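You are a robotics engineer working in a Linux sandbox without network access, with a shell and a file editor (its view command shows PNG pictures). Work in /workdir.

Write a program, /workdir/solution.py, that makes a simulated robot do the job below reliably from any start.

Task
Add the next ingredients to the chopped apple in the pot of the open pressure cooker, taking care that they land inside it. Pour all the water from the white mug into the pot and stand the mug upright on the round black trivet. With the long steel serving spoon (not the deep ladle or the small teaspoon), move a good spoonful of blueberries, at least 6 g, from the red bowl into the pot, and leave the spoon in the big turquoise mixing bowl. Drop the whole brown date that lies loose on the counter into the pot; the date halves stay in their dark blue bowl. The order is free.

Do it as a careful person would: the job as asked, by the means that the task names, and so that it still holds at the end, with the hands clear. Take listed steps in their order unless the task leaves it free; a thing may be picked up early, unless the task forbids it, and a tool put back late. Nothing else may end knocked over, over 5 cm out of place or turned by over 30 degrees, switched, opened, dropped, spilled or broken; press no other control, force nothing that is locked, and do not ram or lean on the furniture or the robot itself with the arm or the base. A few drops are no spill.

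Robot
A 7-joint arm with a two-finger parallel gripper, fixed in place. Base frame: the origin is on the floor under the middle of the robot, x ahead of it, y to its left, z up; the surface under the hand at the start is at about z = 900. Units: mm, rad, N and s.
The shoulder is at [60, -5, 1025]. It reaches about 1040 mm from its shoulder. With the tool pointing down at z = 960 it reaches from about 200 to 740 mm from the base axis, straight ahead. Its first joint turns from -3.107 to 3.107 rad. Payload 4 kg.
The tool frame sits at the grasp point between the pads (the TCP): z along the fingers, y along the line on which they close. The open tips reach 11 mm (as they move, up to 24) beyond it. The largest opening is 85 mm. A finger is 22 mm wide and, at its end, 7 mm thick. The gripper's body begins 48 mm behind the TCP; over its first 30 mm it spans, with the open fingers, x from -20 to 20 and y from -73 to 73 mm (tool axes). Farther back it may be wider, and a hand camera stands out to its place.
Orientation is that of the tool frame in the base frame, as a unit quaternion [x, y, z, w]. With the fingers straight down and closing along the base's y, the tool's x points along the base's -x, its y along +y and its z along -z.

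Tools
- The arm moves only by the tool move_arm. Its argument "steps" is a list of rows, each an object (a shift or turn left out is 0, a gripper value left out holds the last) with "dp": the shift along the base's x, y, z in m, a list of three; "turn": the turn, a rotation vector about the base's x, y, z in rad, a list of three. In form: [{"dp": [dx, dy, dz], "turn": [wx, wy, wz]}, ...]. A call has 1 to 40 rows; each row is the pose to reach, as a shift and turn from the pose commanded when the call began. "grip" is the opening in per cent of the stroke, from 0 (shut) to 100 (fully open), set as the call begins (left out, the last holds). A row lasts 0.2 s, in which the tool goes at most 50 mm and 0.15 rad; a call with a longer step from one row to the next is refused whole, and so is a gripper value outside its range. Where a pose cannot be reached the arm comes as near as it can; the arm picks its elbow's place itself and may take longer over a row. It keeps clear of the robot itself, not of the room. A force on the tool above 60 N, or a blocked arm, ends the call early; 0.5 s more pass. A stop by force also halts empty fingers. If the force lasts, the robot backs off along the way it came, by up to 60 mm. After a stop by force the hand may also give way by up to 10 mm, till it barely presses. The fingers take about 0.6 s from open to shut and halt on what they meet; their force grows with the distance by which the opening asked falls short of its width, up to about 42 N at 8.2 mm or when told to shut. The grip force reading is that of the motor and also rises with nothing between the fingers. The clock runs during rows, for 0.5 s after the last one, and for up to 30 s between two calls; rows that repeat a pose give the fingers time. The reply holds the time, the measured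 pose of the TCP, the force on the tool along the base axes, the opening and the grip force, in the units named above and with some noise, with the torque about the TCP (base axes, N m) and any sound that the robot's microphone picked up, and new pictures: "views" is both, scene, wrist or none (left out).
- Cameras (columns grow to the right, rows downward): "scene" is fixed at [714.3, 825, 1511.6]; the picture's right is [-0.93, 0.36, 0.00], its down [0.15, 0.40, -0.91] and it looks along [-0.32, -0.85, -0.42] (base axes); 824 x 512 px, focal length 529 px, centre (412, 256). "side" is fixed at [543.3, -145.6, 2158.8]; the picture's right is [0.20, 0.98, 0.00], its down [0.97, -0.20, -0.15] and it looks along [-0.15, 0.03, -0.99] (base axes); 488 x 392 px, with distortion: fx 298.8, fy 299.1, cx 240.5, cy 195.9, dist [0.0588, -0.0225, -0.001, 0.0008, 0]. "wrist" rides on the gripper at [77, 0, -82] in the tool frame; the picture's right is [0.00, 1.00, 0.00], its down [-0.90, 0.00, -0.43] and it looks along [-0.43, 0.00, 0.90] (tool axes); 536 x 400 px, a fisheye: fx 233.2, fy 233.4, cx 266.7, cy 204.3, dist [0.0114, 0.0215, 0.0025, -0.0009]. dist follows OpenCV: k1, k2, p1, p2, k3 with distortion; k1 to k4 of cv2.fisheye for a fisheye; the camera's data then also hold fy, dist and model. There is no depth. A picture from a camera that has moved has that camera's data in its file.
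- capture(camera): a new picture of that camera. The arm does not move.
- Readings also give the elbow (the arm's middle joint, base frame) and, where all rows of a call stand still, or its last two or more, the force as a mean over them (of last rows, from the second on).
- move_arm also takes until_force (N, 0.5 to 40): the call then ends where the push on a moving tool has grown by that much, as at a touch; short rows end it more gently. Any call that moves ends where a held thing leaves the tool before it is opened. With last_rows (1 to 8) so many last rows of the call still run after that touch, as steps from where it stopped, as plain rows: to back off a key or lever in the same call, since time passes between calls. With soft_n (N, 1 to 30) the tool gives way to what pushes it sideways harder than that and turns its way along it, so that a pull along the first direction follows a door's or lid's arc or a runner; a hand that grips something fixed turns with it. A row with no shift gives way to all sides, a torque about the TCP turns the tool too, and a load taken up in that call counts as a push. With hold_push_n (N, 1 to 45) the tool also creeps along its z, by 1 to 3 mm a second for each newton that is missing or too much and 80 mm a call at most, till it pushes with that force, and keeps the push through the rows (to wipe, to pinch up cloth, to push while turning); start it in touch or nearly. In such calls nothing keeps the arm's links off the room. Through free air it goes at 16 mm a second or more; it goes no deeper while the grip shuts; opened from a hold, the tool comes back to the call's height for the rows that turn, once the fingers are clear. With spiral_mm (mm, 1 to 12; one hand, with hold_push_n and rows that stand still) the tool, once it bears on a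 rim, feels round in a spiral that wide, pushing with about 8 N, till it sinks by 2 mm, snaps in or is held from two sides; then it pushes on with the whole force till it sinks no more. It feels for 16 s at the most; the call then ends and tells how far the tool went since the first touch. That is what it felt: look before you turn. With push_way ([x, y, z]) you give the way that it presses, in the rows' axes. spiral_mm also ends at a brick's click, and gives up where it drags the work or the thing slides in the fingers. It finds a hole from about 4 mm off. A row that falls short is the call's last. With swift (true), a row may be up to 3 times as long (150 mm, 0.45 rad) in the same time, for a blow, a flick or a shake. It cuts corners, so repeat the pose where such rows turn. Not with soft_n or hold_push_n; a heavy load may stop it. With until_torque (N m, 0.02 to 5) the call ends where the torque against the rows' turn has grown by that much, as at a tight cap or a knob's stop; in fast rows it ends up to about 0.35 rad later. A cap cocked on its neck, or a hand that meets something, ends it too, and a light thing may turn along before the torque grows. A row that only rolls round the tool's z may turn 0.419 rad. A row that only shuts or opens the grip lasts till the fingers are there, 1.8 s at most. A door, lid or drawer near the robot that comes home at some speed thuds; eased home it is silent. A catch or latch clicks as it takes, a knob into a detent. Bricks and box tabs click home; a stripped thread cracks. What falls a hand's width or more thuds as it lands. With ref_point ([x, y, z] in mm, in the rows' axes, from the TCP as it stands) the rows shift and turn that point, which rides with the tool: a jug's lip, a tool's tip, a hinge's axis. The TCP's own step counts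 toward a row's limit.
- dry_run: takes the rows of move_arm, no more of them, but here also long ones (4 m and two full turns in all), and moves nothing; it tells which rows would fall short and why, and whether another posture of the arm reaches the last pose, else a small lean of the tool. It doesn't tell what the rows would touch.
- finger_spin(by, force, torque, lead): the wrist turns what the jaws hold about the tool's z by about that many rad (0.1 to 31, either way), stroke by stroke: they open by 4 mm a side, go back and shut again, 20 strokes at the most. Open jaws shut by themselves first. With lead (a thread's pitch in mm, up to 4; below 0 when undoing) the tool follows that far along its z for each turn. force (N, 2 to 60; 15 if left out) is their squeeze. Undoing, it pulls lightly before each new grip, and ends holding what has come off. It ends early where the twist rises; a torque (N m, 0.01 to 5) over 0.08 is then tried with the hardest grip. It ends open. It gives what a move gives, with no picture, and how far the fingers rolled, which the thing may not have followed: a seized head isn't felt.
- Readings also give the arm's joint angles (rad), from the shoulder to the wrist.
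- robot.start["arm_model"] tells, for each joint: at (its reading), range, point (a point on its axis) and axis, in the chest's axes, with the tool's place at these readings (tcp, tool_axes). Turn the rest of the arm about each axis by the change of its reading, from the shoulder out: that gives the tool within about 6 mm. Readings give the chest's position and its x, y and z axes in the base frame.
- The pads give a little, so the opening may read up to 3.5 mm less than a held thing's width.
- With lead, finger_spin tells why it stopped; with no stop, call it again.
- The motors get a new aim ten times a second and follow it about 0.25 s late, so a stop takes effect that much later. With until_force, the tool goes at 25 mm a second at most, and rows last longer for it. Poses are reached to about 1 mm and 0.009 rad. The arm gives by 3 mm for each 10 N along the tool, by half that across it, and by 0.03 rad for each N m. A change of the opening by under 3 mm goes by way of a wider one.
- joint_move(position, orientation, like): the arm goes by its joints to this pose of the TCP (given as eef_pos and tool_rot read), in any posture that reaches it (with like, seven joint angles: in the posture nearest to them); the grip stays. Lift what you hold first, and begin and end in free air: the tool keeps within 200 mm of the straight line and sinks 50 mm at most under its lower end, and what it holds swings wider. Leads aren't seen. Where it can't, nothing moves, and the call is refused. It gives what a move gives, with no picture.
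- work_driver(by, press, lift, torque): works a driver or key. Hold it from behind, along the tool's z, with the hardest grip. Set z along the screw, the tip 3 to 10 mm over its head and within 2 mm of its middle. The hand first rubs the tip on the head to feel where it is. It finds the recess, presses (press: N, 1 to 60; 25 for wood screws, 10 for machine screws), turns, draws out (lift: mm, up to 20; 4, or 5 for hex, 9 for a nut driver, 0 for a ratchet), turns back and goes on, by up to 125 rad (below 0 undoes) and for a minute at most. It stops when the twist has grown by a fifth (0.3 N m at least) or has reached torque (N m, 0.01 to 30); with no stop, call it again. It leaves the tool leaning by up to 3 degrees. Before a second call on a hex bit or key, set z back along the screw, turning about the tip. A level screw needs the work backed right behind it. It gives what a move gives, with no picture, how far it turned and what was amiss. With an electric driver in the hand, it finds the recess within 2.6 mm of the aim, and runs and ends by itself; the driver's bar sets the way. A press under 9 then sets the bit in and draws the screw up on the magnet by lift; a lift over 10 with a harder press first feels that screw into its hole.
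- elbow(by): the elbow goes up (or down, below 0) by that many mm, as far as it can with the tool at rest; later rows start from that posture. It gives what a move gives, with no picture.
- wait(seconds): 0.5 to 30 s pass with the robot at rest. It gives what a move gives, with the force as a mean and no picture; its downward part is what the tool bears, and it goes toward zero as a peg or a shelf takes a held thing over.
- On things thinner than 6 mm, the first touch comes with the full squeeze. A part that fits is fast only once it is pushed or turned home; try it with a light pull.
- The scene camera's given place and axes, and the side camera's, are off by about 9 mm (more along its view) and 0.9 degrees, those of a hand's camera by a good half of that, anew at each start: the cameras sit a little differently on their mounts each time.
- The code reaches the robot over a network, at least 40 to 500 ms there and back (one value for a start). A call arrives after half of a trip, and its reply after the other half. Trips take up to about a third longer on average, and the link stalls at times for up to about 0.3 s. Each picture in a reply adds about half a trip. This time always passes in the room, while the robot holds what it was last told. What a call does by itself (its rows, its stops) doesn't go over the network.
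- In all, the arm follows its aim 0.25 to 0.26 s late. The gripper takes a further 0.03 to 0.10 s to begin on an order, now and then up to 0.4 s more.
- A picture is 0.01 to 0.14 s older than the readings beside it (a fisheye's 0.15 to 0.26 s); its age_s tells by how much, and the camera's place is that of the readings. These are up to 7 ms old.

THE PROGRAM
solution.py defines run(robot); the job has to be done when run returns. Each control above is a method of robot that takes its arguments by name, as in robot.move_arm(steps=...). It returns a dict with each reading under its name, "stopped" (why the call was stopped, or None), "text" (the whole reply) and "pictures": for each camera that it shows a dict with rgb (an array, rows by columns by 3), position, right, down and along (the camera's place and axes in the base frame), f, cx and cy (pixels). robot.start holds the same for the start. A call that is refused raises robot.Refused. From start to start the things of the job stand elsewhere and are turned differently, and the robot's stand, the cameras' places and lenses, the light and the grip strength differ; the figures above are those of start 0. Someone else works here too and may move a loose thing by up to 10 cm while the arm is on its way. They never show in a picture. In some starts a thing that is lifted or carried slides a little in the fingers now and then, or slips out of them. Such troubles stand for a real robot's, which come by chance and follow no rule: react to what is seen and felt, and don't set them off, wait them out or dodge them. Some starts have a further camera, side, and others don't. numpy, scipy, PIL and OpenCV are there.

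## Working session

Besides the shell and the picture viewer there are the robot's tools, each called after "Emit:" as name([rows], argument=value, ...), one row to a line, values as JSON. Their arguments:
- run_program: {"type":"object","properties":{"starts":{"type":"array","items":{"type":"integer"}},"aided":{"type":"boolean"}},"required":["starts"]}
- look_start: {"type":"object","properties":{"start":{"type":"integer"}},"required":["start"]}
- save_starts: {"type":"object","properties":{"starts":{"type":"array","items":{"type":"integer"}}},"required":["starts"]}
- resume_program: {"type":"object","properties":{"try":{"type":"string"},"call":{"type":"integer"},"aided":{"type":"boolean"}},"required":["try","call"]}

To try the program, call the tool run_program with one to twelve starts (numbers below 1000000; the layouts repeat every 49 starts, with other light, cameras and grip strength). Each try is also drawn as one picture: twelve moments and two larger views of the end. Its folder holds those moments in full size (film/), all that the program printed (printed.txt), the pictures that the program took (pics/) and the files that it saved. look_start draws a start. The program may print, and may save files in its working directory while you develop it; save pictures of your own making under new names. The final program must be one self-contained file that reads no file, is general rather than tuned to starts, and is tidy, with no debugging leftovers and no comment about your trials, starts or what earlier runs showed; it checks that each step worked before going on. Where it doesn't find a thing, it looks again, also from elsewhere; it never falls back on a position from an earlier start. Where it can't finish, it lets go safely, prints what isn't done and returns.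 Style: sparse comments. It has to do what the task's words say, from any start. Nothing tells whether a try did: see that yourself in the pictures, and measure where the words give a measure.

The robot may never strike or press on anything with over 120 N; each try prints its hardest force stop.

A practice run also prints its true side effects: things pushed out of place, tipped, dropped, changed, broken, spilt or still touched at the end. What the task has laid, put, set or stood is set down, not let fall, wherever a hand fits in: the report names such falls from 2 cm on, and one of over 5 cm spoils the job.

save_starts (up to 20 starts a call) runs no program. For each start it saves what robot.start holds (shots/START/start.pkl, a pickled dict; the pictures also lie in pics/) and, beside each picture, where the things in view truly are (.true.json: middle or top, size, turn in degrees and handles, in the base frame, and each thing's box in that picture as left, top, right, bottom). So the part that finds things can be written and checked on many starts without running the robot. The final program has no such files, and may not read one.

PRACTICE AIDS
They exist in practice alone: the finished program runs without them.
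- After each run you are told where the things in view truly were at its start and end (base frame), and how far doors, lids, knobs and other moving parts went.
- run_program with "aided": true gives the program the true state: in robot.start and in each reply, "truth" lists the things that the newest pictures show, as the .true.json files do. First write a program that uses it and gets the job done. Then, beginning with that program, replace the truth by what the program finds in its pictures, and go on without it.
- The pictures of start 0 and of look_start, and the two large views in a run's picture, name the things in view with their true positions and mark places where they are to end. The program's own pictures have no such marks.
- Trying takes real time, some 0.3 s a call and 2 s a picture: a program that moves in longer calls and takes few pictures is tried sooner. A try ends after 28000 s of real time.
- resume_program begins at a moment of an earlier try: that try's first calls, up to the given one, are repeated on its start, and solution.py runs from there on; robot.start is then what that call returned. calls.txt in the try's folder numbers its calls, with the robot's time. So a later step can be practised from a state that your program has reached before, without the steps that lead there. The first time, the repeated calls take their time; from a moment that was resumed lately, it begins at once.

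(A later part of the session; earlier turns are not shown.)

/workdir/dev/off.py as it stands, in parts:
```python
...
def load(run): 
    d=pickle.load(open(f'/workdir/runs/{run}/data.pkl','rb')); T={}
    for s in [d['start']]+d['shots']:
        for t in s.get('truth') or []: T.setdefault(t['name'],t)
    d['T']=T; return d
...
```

```bash
cd /workdir; grep "HELD\|TROUBLE\|COUNT\|LAID\|SEEN take\|REFUSED" runs/020_start27/log.txt | cut -c1-150; python3 - <<'E'
import pickle
d=pickle.load(open('/workdir/runs/020_start27/data.pkl','rb'))
for s in d['shots']:
    t=[t for t in s['truth'] if t['name']=='serving spoon']
    if t and s['tag'][:4] in('take','scoo','find'): print(s['call'],s['tag'],t[0]['centre'],t[0]['yaw'],t[0]['tilt'],end=' ; ')
E
n=$(grep -n "TROUBLE" runs/020_start27/log.txt | head -1| cut -d: -f1); sed -n $((n-7)),$((n))p runs/020_start27/log.txt | sed -E 's/, /,/g; s/ q\[[^]]*\]//' | cut -c1-200
```

```text
REFUSED joint_move it found no way there; nothing moved
SEEN take spoon spoon [ 267.7 -424.3  900. ] yaw 120 score 0.35 err [-0.3  2.7] dyaw -1
SEEN take spoon spoon [ 268.7 -423.2  900. ] yaw 121 score 0.34 err [0.7 3.8] dyaw -0
HELD take spoon spoon score 0.37 slide 0.0  | [4. 4. 9.] dtilt 89 | [4. 4. 9.] dtilt 89
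HELD near red bowl spoon score 0.67 slide 52.6  | [ 4. -2.  9.] dtilt 88 | [ 4. -2. 10.] dtilt 66
HELD near red bowl spoon score 0.53 slide 0.0  | [ 3. -6. 10.] dtilt 86 | [ 3. -6. 10.] dtilt 86
TROUBLE the spoon sat askew between the pads
SEEN take spoon spoon [ 302.7 -407.2  900. ] yaw 80 score 0.51 err [1.7 0.8] dyaw -1
SEEN take spoon spoon [ 303.7 -406.4  900. ] yaw 81 score 0.44 err [2.7 1.6] dyaw -0
HELD take spoon spoon score 0.61 slide 3.0  | [-1. -1.  0.] dtilt 17 | [-2. -1.  1.] dtilt 16
HELD near red bowl spoon score 0.81 slide 8.1  | [-2. -1.  1.] dtilt 17 | [-1. -0.  0.] dtilt 4
TROUBLE the spoon sat askew between the pads
SEEN take spoon spoon [ 333.  -390.6  900. ] yaw 82 score 0.52 err [1.  0.4] dyaw -0
SEEN take spoon spoon [ 333.7 -390.5  900. ] yaw 82 score 0.44 err [1.7 0.5] dyaw 0
HELD take spoon spoon score 0.61 slide 1.8  | [-1. -1. -0.] dtilt 10 | [-1. -1. -0.] dtilt 9
HELD near red bowl spoon score 0.79 slide 3.1  | [-0. -0.  1.] dtilt 10 | [-1.  0.  1.] dtilt 9
HELD count spoon score 0.87 slide 5.4  | [-2.  0.  1.] dtilt 7 | [-2.  1.  1.] dtilt 5
COUNT 15
HELD near red bowl spoon score 0.83 slide 1.7  | [-2.  0.  1.] dtilt 11 | [-2.  0.  0.] dtilt 11
HELD count spoon score 0.87 slide 3.4  | [-1.  1.  1.] dtilt 7 | [-1. -0.  1.] dtilt 6
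COUNT 18
HELD near pot spoon score 0.77 slide 3.9  | [ 1.  1. -0.] dtilt 8 | [-1.  2. -1.] dtilt 6
HELD tip spoon score 0.72 slide 3.2  | [-0.  2.  0.] dtilt 8 | [-1.  2. -0.] dtilt 7
COUNT 0
HELD near mixing bowl spoon score 0.82 slide 4.6  | [1. 1. 0.] dtilt 4 | [0. 2. 0.] dtilt 6
HELD lay spoon score 0.77 slide 4.0  | [0. 1. 1.] dtilt 1 | [0. 2. 1.] dtilt 3
HELD lay spoon score 0.71 slide 4.9  | [1. 1. 1.] dtilt 1 | [0. 1. 1.] dtilt 3
LAID 0.8223577737808228
81 find spoon [268.0, -427.0, 911.0] 121.0 17 ; 88 take spoon [268.0, -427.0, 911.0] 121.0 17 ; 90 take spoon [268.0, -427.0, 911.0] 121.0 17 ; 93 take spoon [274.0, -421.0, 958.0] 130.0 89 ; 115 scoop [301.0, -408.0, 911.0] 81.0 17 ; 122 find spoon [301.0, -408.0, 911.0] 81.0 17 ; 129 take spoon [301.0, -408.0, 911.0] 81.0 17 ; 131 take spoon [301.0, -408.0, 911.0] 81.0 17 ; 134 take spoon [301.0, -409.0, 951.0] 82.0 17 ; 151 scoop [332.0, -391.0, 911.0] 82.0 13 ; 158 find spoon [332.0, -391.0, 911.0] 82.0 13 ; 166 take spoon [332.0, -391.0, 911.0] 82.0 13 ; 168 take spoon [332.0, -391.0, 911.0] 82.0 13 ; 171 take spoon [332.0, -391.0, 951.0] 82.0 10 ; 178 scoop [445.0, 93.0, 1006.0] 70.0 32 ; 180 scoop [443.0, 90.0, 1045.0] 71.0 59 ; 187 scoop [443.0, 95.0, 1004.0] 71.0 32 ; 189 scoop [443.0, 90.0, 1045.0] 72.0 59 ;   #108 join t404 p[440.0,-233.0,1040.6] h93 l33 b0 F[-0.4,1.2,-0.1] M[-0.07,0.04,0.04] w2.5 f29.8 
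  #109 join t406 p[300.6,-412.7,1041.3] h108 l25 b-0 F[0.2,0.0,-0.6] M[-0.04,0.02,-0.04] w2.5 f30.4 
  #110 move t408 p[300.7,-412.8,1010.1] h108 l25 b0 F[0.8,0.1,-0.8] M[-0.04,0.0,-0.02] w2.5 f30.3 
  #111 move t412 p[300.0,-412.5,930.9] h108 l25 b0 F[-0.1,0.0,-1.0] M[-0.21,-0.08,0.01] w2.5 f30.3 stopped in row 17: the force on the tool changed by as much as was asked; the commanded pose now lies
  #112 wait t413 p[300.0,-412.5,930.9] h108 l25 b0 F[-0.7,0.0,2.0] M[0.17,-0.02,-0.01] w2.5 f30.7 
  #113 move t414 p[300.0,-412.5,931.0] h108 l25 b0 F[-0.4,0.6,0.3] M[-0.01,-0.02,0.0] w34.0 f0.0 
  #114 move t417 p[300.0,-412.5,1040.5] h108 l25 b0 F[-0.3,0.5,0.4] M[0.0,-0.02,0.01] w34.0 f0.1 
TROUBLE the spoon sat askew between the pads
```

```bash
cd /workdir; wc -l dev/p*.py dev/dbg.py; cat dev/mk.sh
```

```text
  122 dev/p0.py
  126 dev/p1.py
  142 dev/p2.py
  203 dev/p3.py
  268 dev/p4.py
  379 dev/p5.py
   47 dev/dbg.py
 1287 total
cd /workdir; cat dev/p0.py dev/p1.py dev/p2.py dev/p3.py dev/p4.py dev/dbg.py dev/p5.py > solution.py; python3 -c "import ast;ast.parse(open('solution.py').read())"
```

```bash
cd /workdir; cat dev/p5.py
```

```text
# ---------------------------------------------------------------- the job

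class Trouble(Exception):
    pass


class NoWay(Trouble):
    pass


def need(value, trouble, kind=Trouble):
    if not value:
        raise kind(trouble)
    return value


# opening round the thing, those to try on it (a date is soft), the widths it may have, and the least slide that is acted on
Grasp = namedtuple('Grasp', 'opening squeezes least most play')
GRASPS = {'date': Grasp(DATE_OPENING, [21, 19, 17], 16, 34, None), 'spoon': Grasp(SPOON_OPENING, [0], 1, 22, 5),
          'mug': Grasp(85, [0], 68, 83, 7)}
# places to look from: azimuth, radius, height, turn of the heading, lean
LOOK_ROUND = [(a, 400, 350, 0, 20) for a in (60, 25, -10, -45, -80)] + [(a, 400, 350, 0, 50) for a in (-45, 0, 45)]
LOOK_AGAIN = [(a, 340, 400, 0, 5) for a in (-100, -60, -20, 20, 60)] + [(a, 380, 420, 0, 42) for a in (55, 15, -25, -70)]
# berries to move; one weighs about half a gram
SPOONFUL = 16


class Cook:
    def __init__(self, robot):
        self.robot, self.arm = robot, Arm(robot)
        self.room = Room(self.arm)
        self.mount = np.zeros(6)
        self.load, self.filled = None, False
        self.view, self.origin, self.way_in = None, None, []
        self.on_spoon, self.in_pot, self.full_weight = 0, 0, None

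    # moving

    def holds(self, name, force=1.0):
        return GRASPS[name].least < self.arm.width < GRASPS[name].most and self.arm.reply['finger_force'] > force

    def check(self, free=True):
        if not free:
            self.arm.wait(0.6)
        if self.load and not self.holds(self.load.name):
            name, self.load, self.filled = self.load.name, None, False
            self.room.places[name] = Place(at(self.arm.p, COUNTER), 0, 0)
            raise Trouble('the %s slipped out' % name)
        need(free, 'the arm was stopped')

    def move(self, poses, speed=120.0, spin=0.45, **options):
        if self.arm.reply['elbow'][2] < COUNTER + 220:
            self.arm.raise_elbow()
        self.check(self.arm.move(poses, speed, spin, **options))

    def feel(self, poses, force=2.5):
        """Move gently; true if something was touched on the way."""
        free = self.arm.move(poses, 25, 0.25, ramp=0, until_force=force)
        if not free:
            self.arm.wait(0.6)
        self.check()
        return not free

    def travel(self, pose, then=()):
        if apart(pose, self.arm.pose) > 40:
            poses = need(self.room.route(pose, self.load), 'there is no free way', NoWay)
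            if self.filled and self.arm.reaches(poses + list(then)):
                return self.move(poses, hold=1)
            if poses[0][0][2] > self.arm.p[2] + 2:
                self.move(poses[:1])
            self.arm.raise_elbow()
            for hop in self.arm.hops(poses[:-1]):
                self.check(self.arm.jump(*hop))
        self.move([pose], hold=1)

    def back_out(self):
        """Return along the way by which the hand came to a thing."""
        poses, self.way_in = self.way_in, []
        if poses:
            nearest = np.argmin([apart(pose, self.arm.pose) for pose in poses])
            self.move(poses[max(nearest - 1, 0)::-1], 90, hold=1)

    # looking

    def picture(self):
        held = [load_points(self.load)] if self.load else []
        self.view = View(self.robot.capture(camera='wrist')['pictures']['wrist'], self.mount, self.arm.width, held)
        self.robot.note(self)  # DEV
        return self.view

    def sweep(self, stops):
        views = []
        for azimuth, radius, height, heading, lean in stops:
            lean = angles(self.load.grip[1])[1] if self.filled else rad(lean)
            pose = at(self.arm.shoulder + radius * flat(rad(azimuth)), COUNTER + height), tool(rad(azimuth + heading), lean)
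            with suppress(NoWay, self.robot.Refused):
                if self.room.places:
                    self.travel(pose)
                else:
                    self.check(self.arm.jump(*pose))
                    self.arm.wait(0.5)
                views.append(self.picture())
        return views or [self.picture()]

    def locate(self, views, name, centre=None, reach=None):
        if centre is None:
            centre, reach = at(self.arm.shoulder, COUNTER), 950 if name == 'pot' else 800
        place = search(views, name, centre, reach)
        if place:
            if len(views) == 1:
                place = refine(views[0], name, place)
            finder = {'mug': mug_handle, 'pot': cooker_lid}.get(name)
            self.room.places[name] = finder(views, place) if finder else place
            self.robot.seen(name, self.room.places[name])  # DEV
        return place

    def survey(self):
        """Look over the counter, calibrate the camera on these views, and locate everything."""
        views = []
        for stops in (LOOK_ROUND, LOOK_AGAIN):
            views += self.sweep(stops)
            pot = search(views, 'pot', at(self.arm.shoulder, COUNTER), 950)
            if pot:
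                a = np.degrees(self.arm.azimuth(pot.p))
                views += self.sweep([(a - 45, 450, 250, 75, 15), (a - 25, 360, 250, 0, 0), (a - 30, 420, 250, -75, 15)])
                agreeing = calibrate(views, self.mount)
                self.robot.say('calib', agreeing, self.mount.round(5))  # DEV
                if all([self.locate(views, name) for name in SHAPES]) and agreeing > 150:
                    return
        need('pot' in self.room.places, 'the pot was not found')

    def find(self, name):
        """Look for a thing where it was last seen, then from elsewhere, and then all over the counter."""
        self.robot.tag = 'find ' + name  # DEV
        for attempt in range(3):
            if attempt == 2 or name not in self.room.places:
                need(self.locate(self.sweep(LOOK_AGAIN), name), 'the %s was not found' % name)
            with suppress(NoWay):
                pose = need(self.room.viewpoint(name, self.load, self.filled), 'there is no viewpoint', NoWay).poses[0]
                self.room.tried.append(pose)
                self.travel(pose)
                if self.locate([self.picture()], name, self.room.places[name].p, 140):
                    self.room.tried.pop()
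                    return
        raise Trouble('the %s was not found' % name)

    def confirm(self, name, leeway=8):
        """A thing's place in a new picture, or None if it is not where it was."""
        old = self.room.places[name]
        new = refine(self.picture(), name, old)
        self.robot.seen(name, new)  # DEV
        return new if new.score > 0.22 and gap(new.p, old.p) < leeway else None

    def note_slide(self):
        """Correct the grip and the way ahead if the last picture shows the load to have slid; gives how far it has."""
        old = self.load
        new = old and old.name in RIMS and refit(self.view, old, self.arm.pose)
        if old and old.name in RIMS: self.robot.held(old, new or old, self.arm.pose, refit.score)  # DEV
        slide = np.linalg.norm(load_points(new) - load_points(old), axis=1).max() if new else 0
        if new and slide > GRASPS[old.name].play:
            self.load = new
            self.way_in[:] = [compose(compose(pose, inverse(old.grip)), new.grip) for pose in self.way_in]
        return slide

    def approach(self, name, planner):
        """Go to the start of a plan for a thing and look again from there; gives the plan's poses."""
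        if not self.load or name not in self.room.places:
            self.find(name)
        for _ in range(4):
            poses = need(planner(), 'there is no room at the ' + name).poses
            self.robot.tag = 'near ' + name  # DEV
            self.travel(poses[0], poses[1:])
            place = self.confirm(name)
            if place:
                change = compose(frame(place), inverse(frame(self.room.places[name])))
                self.room.places[name] = place
                self.way_in = [compose(change, pose) for pose in poses]
            if self.note_slide() < 25 and place:
                return self.way_in
            self.way_in = []
            if not place:
                self.find(name)
        raise Trouble('the %s is not where it was' % name)

    # handling

    def take(self, name):
        self.arm.grip(GRASPS[name].opening)
        poses = self.approach(name, getattr(self.room, 'take_' + name))
        self.robot.tag = 'take ' + name  # DEV
        for pose in poses[1:]:
            self.feel([pose])
            need(self.confirm(name), 'the %s was moved' % name)
            need(np.linalg.norm(self.arm.p - pose[0]) < 4, 'something is in the way at the ' + name)
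        for width in GRASPS[name].squeezes:
            self.arm.grip(width)
            if self.holds(name, 3.0):
                break
        need(self.holds(name), 'the %s was missed' % name)
        self.origin = self.room.places.pop(name)
        p, R = compose(inverse(frame(self.origin)), self.arm.pose)
        heading, lean, _ = angles(R)
        heading *= name == 'mug'
        grip = at(flat(heading) * (p @ flat(heading)), p[2]), tool(heading, lean)
        self.load = Load(name, grip, grip)
        self.filled, self.way_in = name == 'mug', []
        self.move([shifted(self.arm.pose, 40 * UP)], 60, hold=1)
        if name in RIMS:
            self.picture()
            self.note_slide()

    def let_go(self):
        """Open on a load that has been set down, and lift the hand off it."""
        name, self.load, self.filled, self.way_in = self.load.name, None, False, []
        self.arm.grip(GRASPS[name].opening)
        back = -flat(angles(self.arm.R)[0]) * (name == 'mug')
        self.move([shifted(self.arm.pose, d * back + z * UP) for d, z in ((42, 8), (60, 110))], 70, hold=1)

    def put_back(self):
        """Set the load down near where it was taken, or else on what lies below it."""
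        with suppress(Trouble, self.robot.Refused):
            self.back_out()
            poses = need(self.room.set_down(self.load, self.origin), 'there is no room').poses
            self.travel(poses[0], poses[1:])
        if self.load:
            self.feel([(at(self.arm.p, COUNTER + self.load.first[0][2] - 3), self.arm.R)], 3)
            p, R = compose(self.arm.pose, inverse(self.load.first))
            self.room.places[self.load.name] = Place(at(p, COUNTER), bearing([0, 0], R[:, 0]), 0)
            self.let_go()

    # the steps

    def brown_in_pot(self):
        return share(self.view, 'brown', self.room.places['pot'].p + APPLE_HEIGHT * UP, 85)

    def drop_date(self):
        poses = self.approach('pot', lambda: self.room.drop_date(self.load))
        self.robot.tag = 'drop'  # DEV
        before = self.brown_in_pot()
        if self.arm.move(poses[1:], 120, 0.45, hold=1):
            self.arm.grip(DATE_OPENING)
        else:
            self.arm.wait(0.6)
            need(not self.holds('date'), 'the arm was stopped')
        self.load = None
        self.back_out()
        self.picture()
        self.robot.say('DATE', before, self.brown_in_pot())  # DEV
        if self.brown_in_pot() < before + 0.008:
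            need(not self.locate(self.sweep(LOOK_AGAIN), 'date'), 'the date missed the pot')
            print('The date does not show among the apple, but it is not on the counter.')

    def berries_on_spoon(self):
        self.picture()
        self.note_slide()
        count = count_berries(self.view, compose(self.arm.pose, inverse(self.load.grip)))
        self.robot.say('COUNT', count)  # DEV
        return count

    def scoop(self):
        poses = self.approach('red bowl', lambda: self.room.scoop(self.load))
        self.robot.tag = 'scoop'  # DEV
        if not self.filled and (abs(angles(self.load.grip[1])[2]) > 0.05 or self.arm.width < 5):
            self.put_back()
            raise Trouble('the spoon sat askew between the pads')
        for part in (poses[1:3], poses[3:4]):
            self.move(part, 80, hold=1)
            need(self.confirm('red bowl', 12), 'the red bowl was moved')
        self.feel(poses[4:5])
        self.move(poses[5:], 45, 0.4, hold=1)
        self.way_in = []
        self.robot.tag = 'count'  # DEV
        self.on_spoon = self.berries_on_spoon()
        self.filled = self.on_spoon > 0

    def spoon_berries(self):
        for _ in range(3):
            if not self.filled or self.in_pot + self.on_spoon < SPOONFUL:
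                self.scoop()
        for _ in range(3):
            poses = self.approach('pot', lambda: self.room.tip_spoon(self.load))
            self.robot.tag = 'tip'  # DEV
            self.move(poses[1:3], 80)
            self.move(poses[3:], 80, 0.35, hold=4)
            self.back_out()
            left = self.berries_on_spoon()
            self.in_pot, self.on_spoon = self.in_pot + self.on_spoon - left, left
            if not left:
                break
        self.filled = False
        need(self.in_pot >= SPOONFUL, 'too few berries are in the pot')

    def lay_spoon(self):
        poses = self.approach('mixing bowl', lambda: self.room.lay_spoon(self.load))
        self.robot.tag = 'lay'  # DEV
        for i in (1, 2):
            self.move(poses[i:i + 1], 60, hold=1)
            need(self.confirm('mixing bowl', 12), 'the mixing bowl was moved')
            self.note_slide()
        self.feel(poses[3:])
        p, R = compose(self.arm.pose, inverse(self.load.grip))
        self.room.clutter += [(*(p + s * R[:, 0])[:2], 0, 15, (p + s * R[:, 0])[2] + 10 - COUNTER) for s in range(-134, 0, 20)]
        self.let_go()
        bare = share(self.picture(), 'teal', self.room.places['mixing bowl'].p + 15 * UP, 70)
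        self.robot.say('LAID', bare)  # DEV
        need(0.5 < bare < 0.93, 'the spoon is not in the mixing bowl')

    def pour_water(self):
        poses = self.approach('pot', lambda: self.room.pour(self.load))
        self.robot.tag = 'pour'  # DEV
        self.full_weight = self.full_weight or self.arm.weigh()
        self.move(poses[1:3], 80, 0.3)
        self.move(poses[3:8], 80, 0.18)
        self.move(poses[8:], 80, 0.3)
        self.arm.wait(7)
        self.picture()  # DEV
        self.back_out()
        weight = self.arm.weigh()
        self.robot.say('WEIGHT', self.full_weight, weight)  # DEV
        need(weight < self.full_weight - 0.5, 'the mug has not become lighter')
        self.filled = False

    def stand_mug(self):
        poses = self.approach('trivet', lambda: self.room.stand_mug(self.load))
        self.robot.tag = 'stand'  # DEV
        self.move(poses[1:3], 100, hold=1)
        self.picture()
        self.note_slide()
        need(self.feel([shifted(poses[-1], -15 * UP)], 3), 'the mug did not meet the trivet')
        middle = self.room.places['trivet'].p
        showing = search([self.picture()], 'trivet', middle, 120, 0.25)
        need(not showing or gap(showing.p, middle) < 35, 'the trivet was moved')
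        self.let_go()
        if not self.locate([self.picture()], 'trivet', middle, 140):
            self.find('trivet')
        top = self.room.places['trivet'].p + TRIVET_HEIGHT * UP
        mug = self.locate([self.view], 'mug', top, 140)
        need(mug and gap(mug.p, top) < 45, 'the mug does not stand on the trivet')

    def attempt(self, name, step):
        """Do a step with a thing in the hand, taking it up again if need be; true if the step worked."""
        for _ in range(5):
            try:
                self.room.tried += self.way_in[:1]
                if self.way_in and not self.load:
                    self.arm.grip(GRASPS[name].opening)
                self.back_out()
                if not self.load:
                    self.take(name)
                step()
                return True
            except (Trouble, self.robot.Refused) as trouble:
                print('Trouble:', trouble)
                self.robot.say('TROUBLE', trouble)  # DEV
                self.picture()  # DEV
        return False


def run(robot):
    robot = Spy(robot)  # DEV
    cook = Cook(robot)
    jobs = {'date': [(cook.drop_date, 'drop the date into the pot')],
            'spoon': [(cook.spoon_berries, 'spoon blueberries into the pot'), (cook.lay_spoon, 'leave the spoon in the mixing bowl')],
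            'mug': [(cook.pour_water, 'pour the water into the pot'), (cook.stand_mug, 'stand the mug on the trivet')]}
    try:
        cook.survey()
        for name, steps in 2 * list(jobs.items()):
            while steps and cook.attempt(name, steps[0][0]):
                steps.pop(0)
            if cook.load:
                cook.put_back()
        cook.back_out()
    except (Trouble, robot.Refused) as trouble:
        print('Trouble:', trouble)
    finally: robot.save()  # DEV
    left = [what for steps in jobs.values() for _, what in steps]
    print('Not done: ' + '; '.join(left) if left else 'All done.')
```

```bash
cd /workdir; cat dev/p4.py
```

```text
# ---------------------------------------------------------------- planning

DATE_OPENING, SPOON_OPENING, LAY_PITCH, CARRY_PITCH, HANDLE_SLOPE = 52, 34, 33, -7, 0.15
# The way of the spoon's tip through the berries: ahead of the bowl's middle, above the counter, and the spoon's pitch.
SCOOP = [(45, 110, 0), (40, 70, 8), (20, 45, 30), (-25, 35, 58), (-28, 12, 58), (5, 11, 44), (40, 12, 31), (54, 15, 26),
         (62, 24, 21), (68, 35, 15), (73, 48, 9), (62, 68, 0), (50, 95, -5), (45, 135, CARRY_PITCH)]
# Each thing as upright tubes in its own frame: x, y, inner radius, outer radius, height.
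TUBES = {
    'mug': [(0, 0, 0, 40, 95), (50, 0, 0, 9, 88), (68, 0, 0, 9, 88)],
    'date': [(-9, 0, 0, 13, 19), (9, 0, 0, 13, 19)],
    'spoon': [(s, 0, 0, spoon_half_width(s) + 3, spoon_height(s) + 2) for s in range(-126, 120, 18)],
    'trivet': [(0, 0, 0, 90, TRIVET_HEIGHT)],
    'red bowl': [(0, 0, 76, 88, 55), (0, 0, 0, 80, 26)],
    'mixing bowl': [(0, 0, 94, 106, 86), (0, 0, 80, 106, 40)],
    'pot': [(0, 0, 88, 137, POT_HEIGHT + 2), (0, 0, 0, 155, 190), (-130, 0, 0, 40, 220)]
    + [(163, y, 0, 35, 335 + np.sqrt(121 ** 2 - (1.2 * y) ** 2)) for y in range(-100, 101, 25)],
}
BODIES = {
    'date': np.vstack([oval(21, 12, z, 10)[0] for z in (0, 19)]),
    'spoon': np.vstack([spoon_outline()[0][::2], oval(26, 17, 4, 12)[0] + [90, 0, 0], [[92, 0, 0]]]),
    'mug': np.vstack([oval(39, 39, z, 16)[0] for z in (0, 32, 64, 95)] + [box_points((48, 77, -7, 7, 12, 87), 20)]),
}
# What shows of a held thing: its outlines, the contrast of a clear edge, the least score,
# how far under the TCP the pads hold it, and how far it may slide (along, up, aside, pitch, roll).
Rims = namedtuple('Rims', 'outlines contrast least depth slides')
RIMS = {'spoon': Rims([spoon_outline(30, 0.4)], 0.7, 0.55, 15, (8, 3, 1.5, 90, 14)),
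        'mug': Rims([oval(r, r, z, 36) for r, z in ((39.3, 95), (36.3, 95), (35, 6))], 0.25, 0.6, 0, (9, 21, 2, 25, 0.5))}
# A held thing, with the tool's pose in the thing's frame, now and as it was taken.
Load = namedtuple('Load', 'name grip first', defaults=[None])
Plan = namedtuple('Plan', 'cost poses load', defaults=[None])


def frame(place):
    return place.p, rz(place.yaw)


def load_points(load):
    """A held thing's surface in the tool frame."""
    return (BODIES[load.name] - load.grip[0]) @ load.grip[1]


def carried(width, load):
    return np.vstack([hand_points(width)] + ([load_points(load)] if load else []))


def refit(view, load, pose):
    """The load as a picture shows it, for it may have slid or turned between the pads; None if the picture is unclear."""
    rims, (p, R) = RIMS[load.name], load.first
    pivot = p - rims.depth * UP
    points, normals = (np.vstack(part) for part in zip(*rims.outlines))
    points, normals, axle = (points - pivot) @ R, normals @ R, (pivot - p) @ R
    ways = np.array([np.cross(R[:, 1], UP), UP, R[:, 1]]) @ R
    handle = ry(-HANDLE_SLOPE)[:, 0] @ R
    image = np.log(cv2.GaussianBlur(view.rgb, (0, 0), 0.7) + 15) / rims.contrast

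    def tilts(slides):
        return turn(np.outer(slides[:, 3] / 100, [0, 1, 0])) @ turn(np.outer(slides[:, 4] / 30, handle))

    def scores(slides, blur):
        turns = (pose[1] @ tilts(slides)).transpose(0, 2, 1)
        moved = pose[0] + pose[1] @ axle + (points + (slides[:, :3] @ ways)[:, None]) @ turns
        return contrast(view, image, moved, normals @ turns, blur) - 0.05 * ((slides / rims.slides) ** 2).sum(1)
    along, up, _, _, roll = (np.arange(-(n // step), n // step + 1) * step for n, step in zip(rims.slides, (1, 3, 1, 1, 4)))
    coarse = np.array(list(product(along, up, [0], np.arange(-64, 33, 2), roll)))
    start = coarse[scores(coarse, 2.5).argmax()]
    x, score = climb(lambda x, blur: scores((start + x)[None], blur)[0], [2.0] * 5, (2.5, 1.5))
    x += start
    x[4] *= abs(x[4]) > 6
    tilt = tilts(x[None])[0]
    grip = inverse((axle + tilt @ (x[:3] @ ways - pivot @ R), tilt @ R.T))
    refit.score = score; refit.x = x  # DEV
    return load._replace(grip=grip) if score > rims.least else None


def low_grip(x, height, width, heading, lean):
    """A grip on something flat, with the pads just off the counter."""
    z = 2.5 + fingertip(width) * np.cos(lean) + 11 * np.sin(lean)
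    return at([x, 0] - (z - height) * np.tan(lean) * flat(heading)[:2], z), tool(heading, lean)


class Room:
    """Where things stand, and which ways of doing a step keep the hand clear of them."""

    def __init__(self, arm):
        self.arm, self.places, self.clutter, self.tried = arm, {}, [], []

    def tubes(self, skip):
        tubes = self.clutter + [(*self.arm.shoulder[:2], 0, 60, 250)]
        for name, place in self.places.items():
            if name not in skip:
                for x, y, inner, outer, top in TUBES[name]:
                    x, y, top = place.p + rz(place.yaw) @ [x, y, top - COUNTER]
                    tubes.append((x, y, inner, outer, top))
        return np.array(tubes)

    def clearance(self, points, tubes, enough):
        points = points[points[:, 2].argsort()] - [0, 0, COUNTER]
        outside = np.maximum(points[:, :2].min(0) - tubes[:, :2], tubes[:, :2] - points[:, :2].max(0)).max(1)
        for x, y, inner, outer, top in tubes[(outside < tubes[:, 3] + enough) & (tubes[:, 4] + enough > points[0, 2])]:
            low = points[:np.searchsorted(points[:, 2], top + enough)]
            r = np.hypot(low[:, 0] - x, low[:, 1] - y)
            side = np.maximum(np.maximum(inner - r, r - outer), 0)
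            enough = np.hypot(side, np.maximum(low[:, 2] - top, 0)).min(initial=enough)
        return enough

    def choose(self, plans, width, skip=(), enough=15.0, spare=0.08, then=None):
        """The plan that does best on its own cost, clearance, ease for the arm and not having been tried; None if none is safe."""
        tubes = self.tubes(skip)
        best = Plan(np.inf, None)
        for plan in sorted(plans, key=lambda plan: plan.cost):
            if plan.cost >= best.cost:
                break
            postures = [self.arm.posture(*pose) for pose in plan.poses]
            if not all(posture and posture.margin > spare for posture in postures):
                continue
            strain = np.max([(0.2 - s.margin, 0.35 - s.bend, -0.15 - s.q[1]) for s in postures], axis=0).clip(0) @ [60, 10, 15]
            cost = plan.cost + strain + 5 * sum(apart(plan.poses[0], pose) < 60 for pose in self.tried)
            if cost >= best.cost:
                continue
            body = carried(width, plan.load)
            room = min(self.clearance(np.vstack([p + body @ R.T for p, R in plan.poses]), tubes, enough),
                       self.clearance(np.vstack([np.linspace(s.wrist, s.elbow, 6) for s in postures]), tubes, enough + 60) - 60)
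            cost += 30 * (1 - room / enough)
            if room > 3 and cost < best.cost:
                cost += then(plan) if then else 0
                best = plan._replace(cost=cost) if cost < best.cost else best
        return best if best.poses else None

    def headings(self, name, step=15):
        """Headings at a thing, with a small cost for turning away from the radial one."""
        radial = self.arm.azimuth(self.places[name].p)
        return [(radial + rad(a), abs(a) / 30) for a in range(-165, 166, step)]

    def route(self, end, load):
        """A way to a pose: up, in toward the base if need be, round, out and down."""
        def moved(pose, z, radius=np.inf):
            r = min(gap(self.arm.shoulder, pose[0]), radius)
            return at(self.arm.shoulder + r * flat(self.arm.azimuth(pose[0])), z), pose[1]
        plans, start, width = [], self.arm.pose, round(self.arm.width)
        levels = []
        for p, R in (start, end):
            lowest = p[2] + (carried(width, load) @ R[2]).min() - COUNTER
            lifts = {max(height - lowest, 0) for height in (70, 110, 180, 240, 290, 340)}
            levels.append([(p[2] + lift, lift / 300 + max(110 - lowest - lift, 0) / 3) for lift in lifts])
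        for (a, up), (b, down), (i, radius) in product(*levels, enumerate((np.inf, 540, 450, 380))):
            stops = [moved(start, a), moved(start, a, radius), moved(end, b, radius), moved(end, b)]
            poses = stops[:1] + [pose for pair in zip(stops, stops[1:]) for pose in self.arm.arc(*pair)]
            plans.append(Plan(up + down + 0.4 * i, poses, load))
        plan = self.choose(plans, width, enough=45, spare=0)
        return plan and plan.poses + [end]

    def viewpoint(self, name, load, level):
        """A pose that shows a thing, clear of the fingers and of what they hold."""
        shape, plans = SHAPES[name], []
        target = self.places[name].p + shape.z * UP
        bulky = load and load.name in RIMS
        leans = [angles(load.grip[1])[1]] if level else rad([15, 35, 55])
        sights = [(-0.1, -0.55, 0.83), (-0.1, 0.55, 0.83)] if bulky else [(-0.3, 0, 0.95)]
        for (heading, cost), lean, sight, more in product(self.headings(name, 30), leans, sights, (0, 60, 120)):
            R = tool(heading, lean)
            p = target - R @ (CAMERA_AT + np.multiply(sight, 200 + 0.6 * shape.size + more + (110 if bulky else 0)))
            plans.append(Plan(cost + 3 * lean + more / 30, [(p, R)], load))
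        return self.choose(plans, round(self.arm.width), enough=40)

    # Each plan below starts at a pose from which the camera sees its thing, and which is free from above.

    def take_date(self):
        plans = []
        for side, skew, lean in product((0, 180), (0, -15, 15, -30, 30), (0, 15, 30)):
            grip = low_grip(0, 10, 23, rad(side + skew), rad(lean))
            pose = compose(frame(self.places['date']), grip)
            turned = abs(wrap(angles(pose[1])[0] - self.arm.azimuth(pose[0])))
            plans.append(Plan(abs(skew) / 4 + lean / 8 + turned, [shifted(pose, z * UP) for z in (70, 35, 0)]))
        return self.choose(plans, DATE_OPENING, ['date'])

    def set_down(self, load, origin):
        """A little farther in from the counter's edge than where the thing was taken, so that it lies flat."""
        plans, inward = [], bearing(origin.p, self.places['pot'].p)
        for shift, aside, yaw in product((35, 0), (0, -40, 40), (0, -12, 12)):
            pose = compose((origin.p + shift * flat(inward + rad(aside)), rz(origin.yaw + rad(yaw))), load.first)
            plans.append(Plan(35 - shift + (abs(aside) + abs(yaw)) / 20, [shifted(pose, z * UP) for z in (80, 40, 0)], load))
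        return self.choose(plans, round(self.arm.width), spare=0)

    def drop_date(self, load):
        plans = []
        for (heading, cost), lean, z in product(self.headings('pot'), (35, 45, 55, 65), (235, 250, 270)):
            pose = pinned(np.array([0, 0, 15.0]), self.places['pot'].p + z * UP, tool(heading, rad(lean)))
            before = shifted(pose, 110 * UP - 110 * flat(heading))
            plans.append(Plan(cost + z / 8 + lean / 20, [before, shifted(pose, 40 * UP - 30 * flat(heading)), pose], load))
        return self.choose(plans, DATE_OPENING)

    def take_spoon(self):
        plans = []
        for (lean, cost), skew in product(((35, 0), (30, 2), (25, 5), (20, 8), (14, 25), (8, 40)), (0, -9, 9, -18, 18)):
            pose = compose(frame(self.places['spoon']), low_grip(5, 17, 9, rad(skew), rad(lean)))
            plans.append(Plan(cost + abs(skew), [shifted(pose, z * UP) for z in (80, 40, 0)]))
        return self.choose(plans, SPOON_OPENING, ['spoon'])

    def spoon_poses(self, load, name, heading, steps, point=(SPOON_TIP, 0, 19.5)):
        """Tool poses for steps of the spoon's tip: how far ahead of a thing's middle, how high, pitch and roll."""
        return [compose(pinned(np.array(point), self.places[name].p + x * flat(heading) + z * UP,
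                               rz(heading) @ ry(rad(pitch)) @ rx(rad(roll))), load.grip) for x, z, pitch, roll in steps]

    def scoop(self, load):
        steps = [(x, z, pitch, 0) for x, z, pitch in SCOOP]
        plans = [Plan(cost, self.spoon_poses(load, 'red bowl', heading, steps), load) for heading, cost in self.headings('red bowl')]
        return self.choose(plans, 10, ['red bowl'])

    def tip_spoon(self, load):
        plans = []
        for (heading, cost), side, (x, nose) in product(self.headings('pot'), (-1, 1), ((0, 0), (-15, 0), (-25, -8))):
            for z in (245, 260, 275):
                steps = [(x - 130, 285, CARRY_PITCH, 0), (x - 60, 280, CARRY_PITCH, 0), (x, 265, nose, 0)]
                steps += [(x, z, nose + 30 * (roll / 90) ** 2, side * roll) for roll in range(18, 91, 18)]
                plans.append(Plan(cost + (z - 245 - x) / 5, self.spoon_poses(load, 'pot', heading, steps, (90, 0, 15)), load))
        return self.choose(plans, 10)

    def lay_spoon(self, load):
        plans = []
        steps = [(30, 150, 15, 0), (45, 70, LAY_PITCH, 0), (50, 32, LAY_PITCH, 0), (50, 6, LAY_PITCH, 0)]
        for heading, cost in self.headings('mixing bowl'):
            end = self.places['mixing bowl'].p - 190 * flat(heading)
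            crowding = max(200 - gap(end, self.places['trivet'].p), 0) / 10
            plans.append(Plan(cost + crowding, self.spoon_poses(load, 'mixing bowl', heading, steps), load))
        return self.choose(plans, SPOON_OPENING, ['mixing bowl'])

    def take_mug(self):
        """The pads go on the mug's body, with its handle beyond them or under the palm."""
        mug, plans = frame(self.places['mug']), []
        grips = [(a, lean, 71, abs(a) / 15 + abs(lean - 55) / 5) for a in range(-54, 55, 9) for lean in (45, 55, 65)]
        grips += [(180 + a, 50, 78, 8 + abs(a) / 10) for a in range(-20, 21, 10)]
        for a, lean, z, cost in grips:
            pose = compose(mug, (at(-2 * flat(rad(a)), z), tool(rad(a), rad(lean))))
            back = -flat(angles(pose[1])[0])
            turned = abs(wrap(angles(pose[1])[0] - self.arm.azimuth(pose[0])))
            plans.append(Plan(cost + 2 * turned, [shifted(pose, d * back + z * UP) for d, z in ((60, 50), (42, 6), (0, 0))]))

        def rest(plan):
            load = Load('mug', compose(inverse(mug), plan.poses[-1]))
            pour, stand = self.pour(load), self.stand_mug(load)
            return 0.3 * (pour.cost + stand.cost) if pour and stand else np.inf
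        return self.choose(plans, 85, ['mug'], then=rest)

    def pour(self, load):
        """The lip stays over the pot's middle, and is a part of the rim away from both the fingers and the handle."""
        plans, ahead, tilts = [], angles(load.grip[1])[0], rad(np.arange(0, 137, 17))
        lifts = np.maximum(MUG_HEIGHT * np.cos(tilts) - 27, 0) + np.maximum(-110 * np.cos(tilts) - 27, 0)
        for (heading, cost), side, short, z in product(self.headings('pot')[6:-6], (-60, -72, 60, 72), (0, 20), (270, 290, 310)):
            lip, way = ahead + rad(side), heading + rad(side)
            if abs(wrap(lip)) > rad(55):
                spot = self.places['pot'].p - 10 * flat(way) - short * flat(heading)
                poses = [compose(pinned(at(MUG_RADIUS * flat(lip), MUG_HEIGHT), spot + (z + lift) * UP,
                                        rz(way) @ ry(tilt) @ rz(-lip)), load.grip) for tilt, lift in zip(tilts, lifts)]
                cost += (z - 270 + short + abs(side) - 60) / 4
                poses.insert(0, shifted(poses[0], -150 * flat(heading)))
                plans += [Plan(cost, poses, load), Plan(cost + 25, poses[:-1], load)]
        return self.choose(plans, 78, ['mug'])

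    def stand_mug(self, load):
        plans, ahead = [], angles(load.grip[1])[0]
        steps = ((250, 90), (60, 60), (0, 40), (0, 12), (0, 0))
        for (heading, cost), aside in product(self.headings('trivet'), (0, -45, 45)):
            pose = compose((self.places['trivet'].p + TRIVET_HEIGHT * UP, rz(heading - ahead)), load.grip)
            poses = [shifted(pose, z * UP - d * flat(heading + rad(aside))) for d, z in steps]
            plans.append(Plan(cost + abs(aside) / 45, poses, load))
        return self.choose(plans, 85, ['mug', 'trivet'], enough=25)
```

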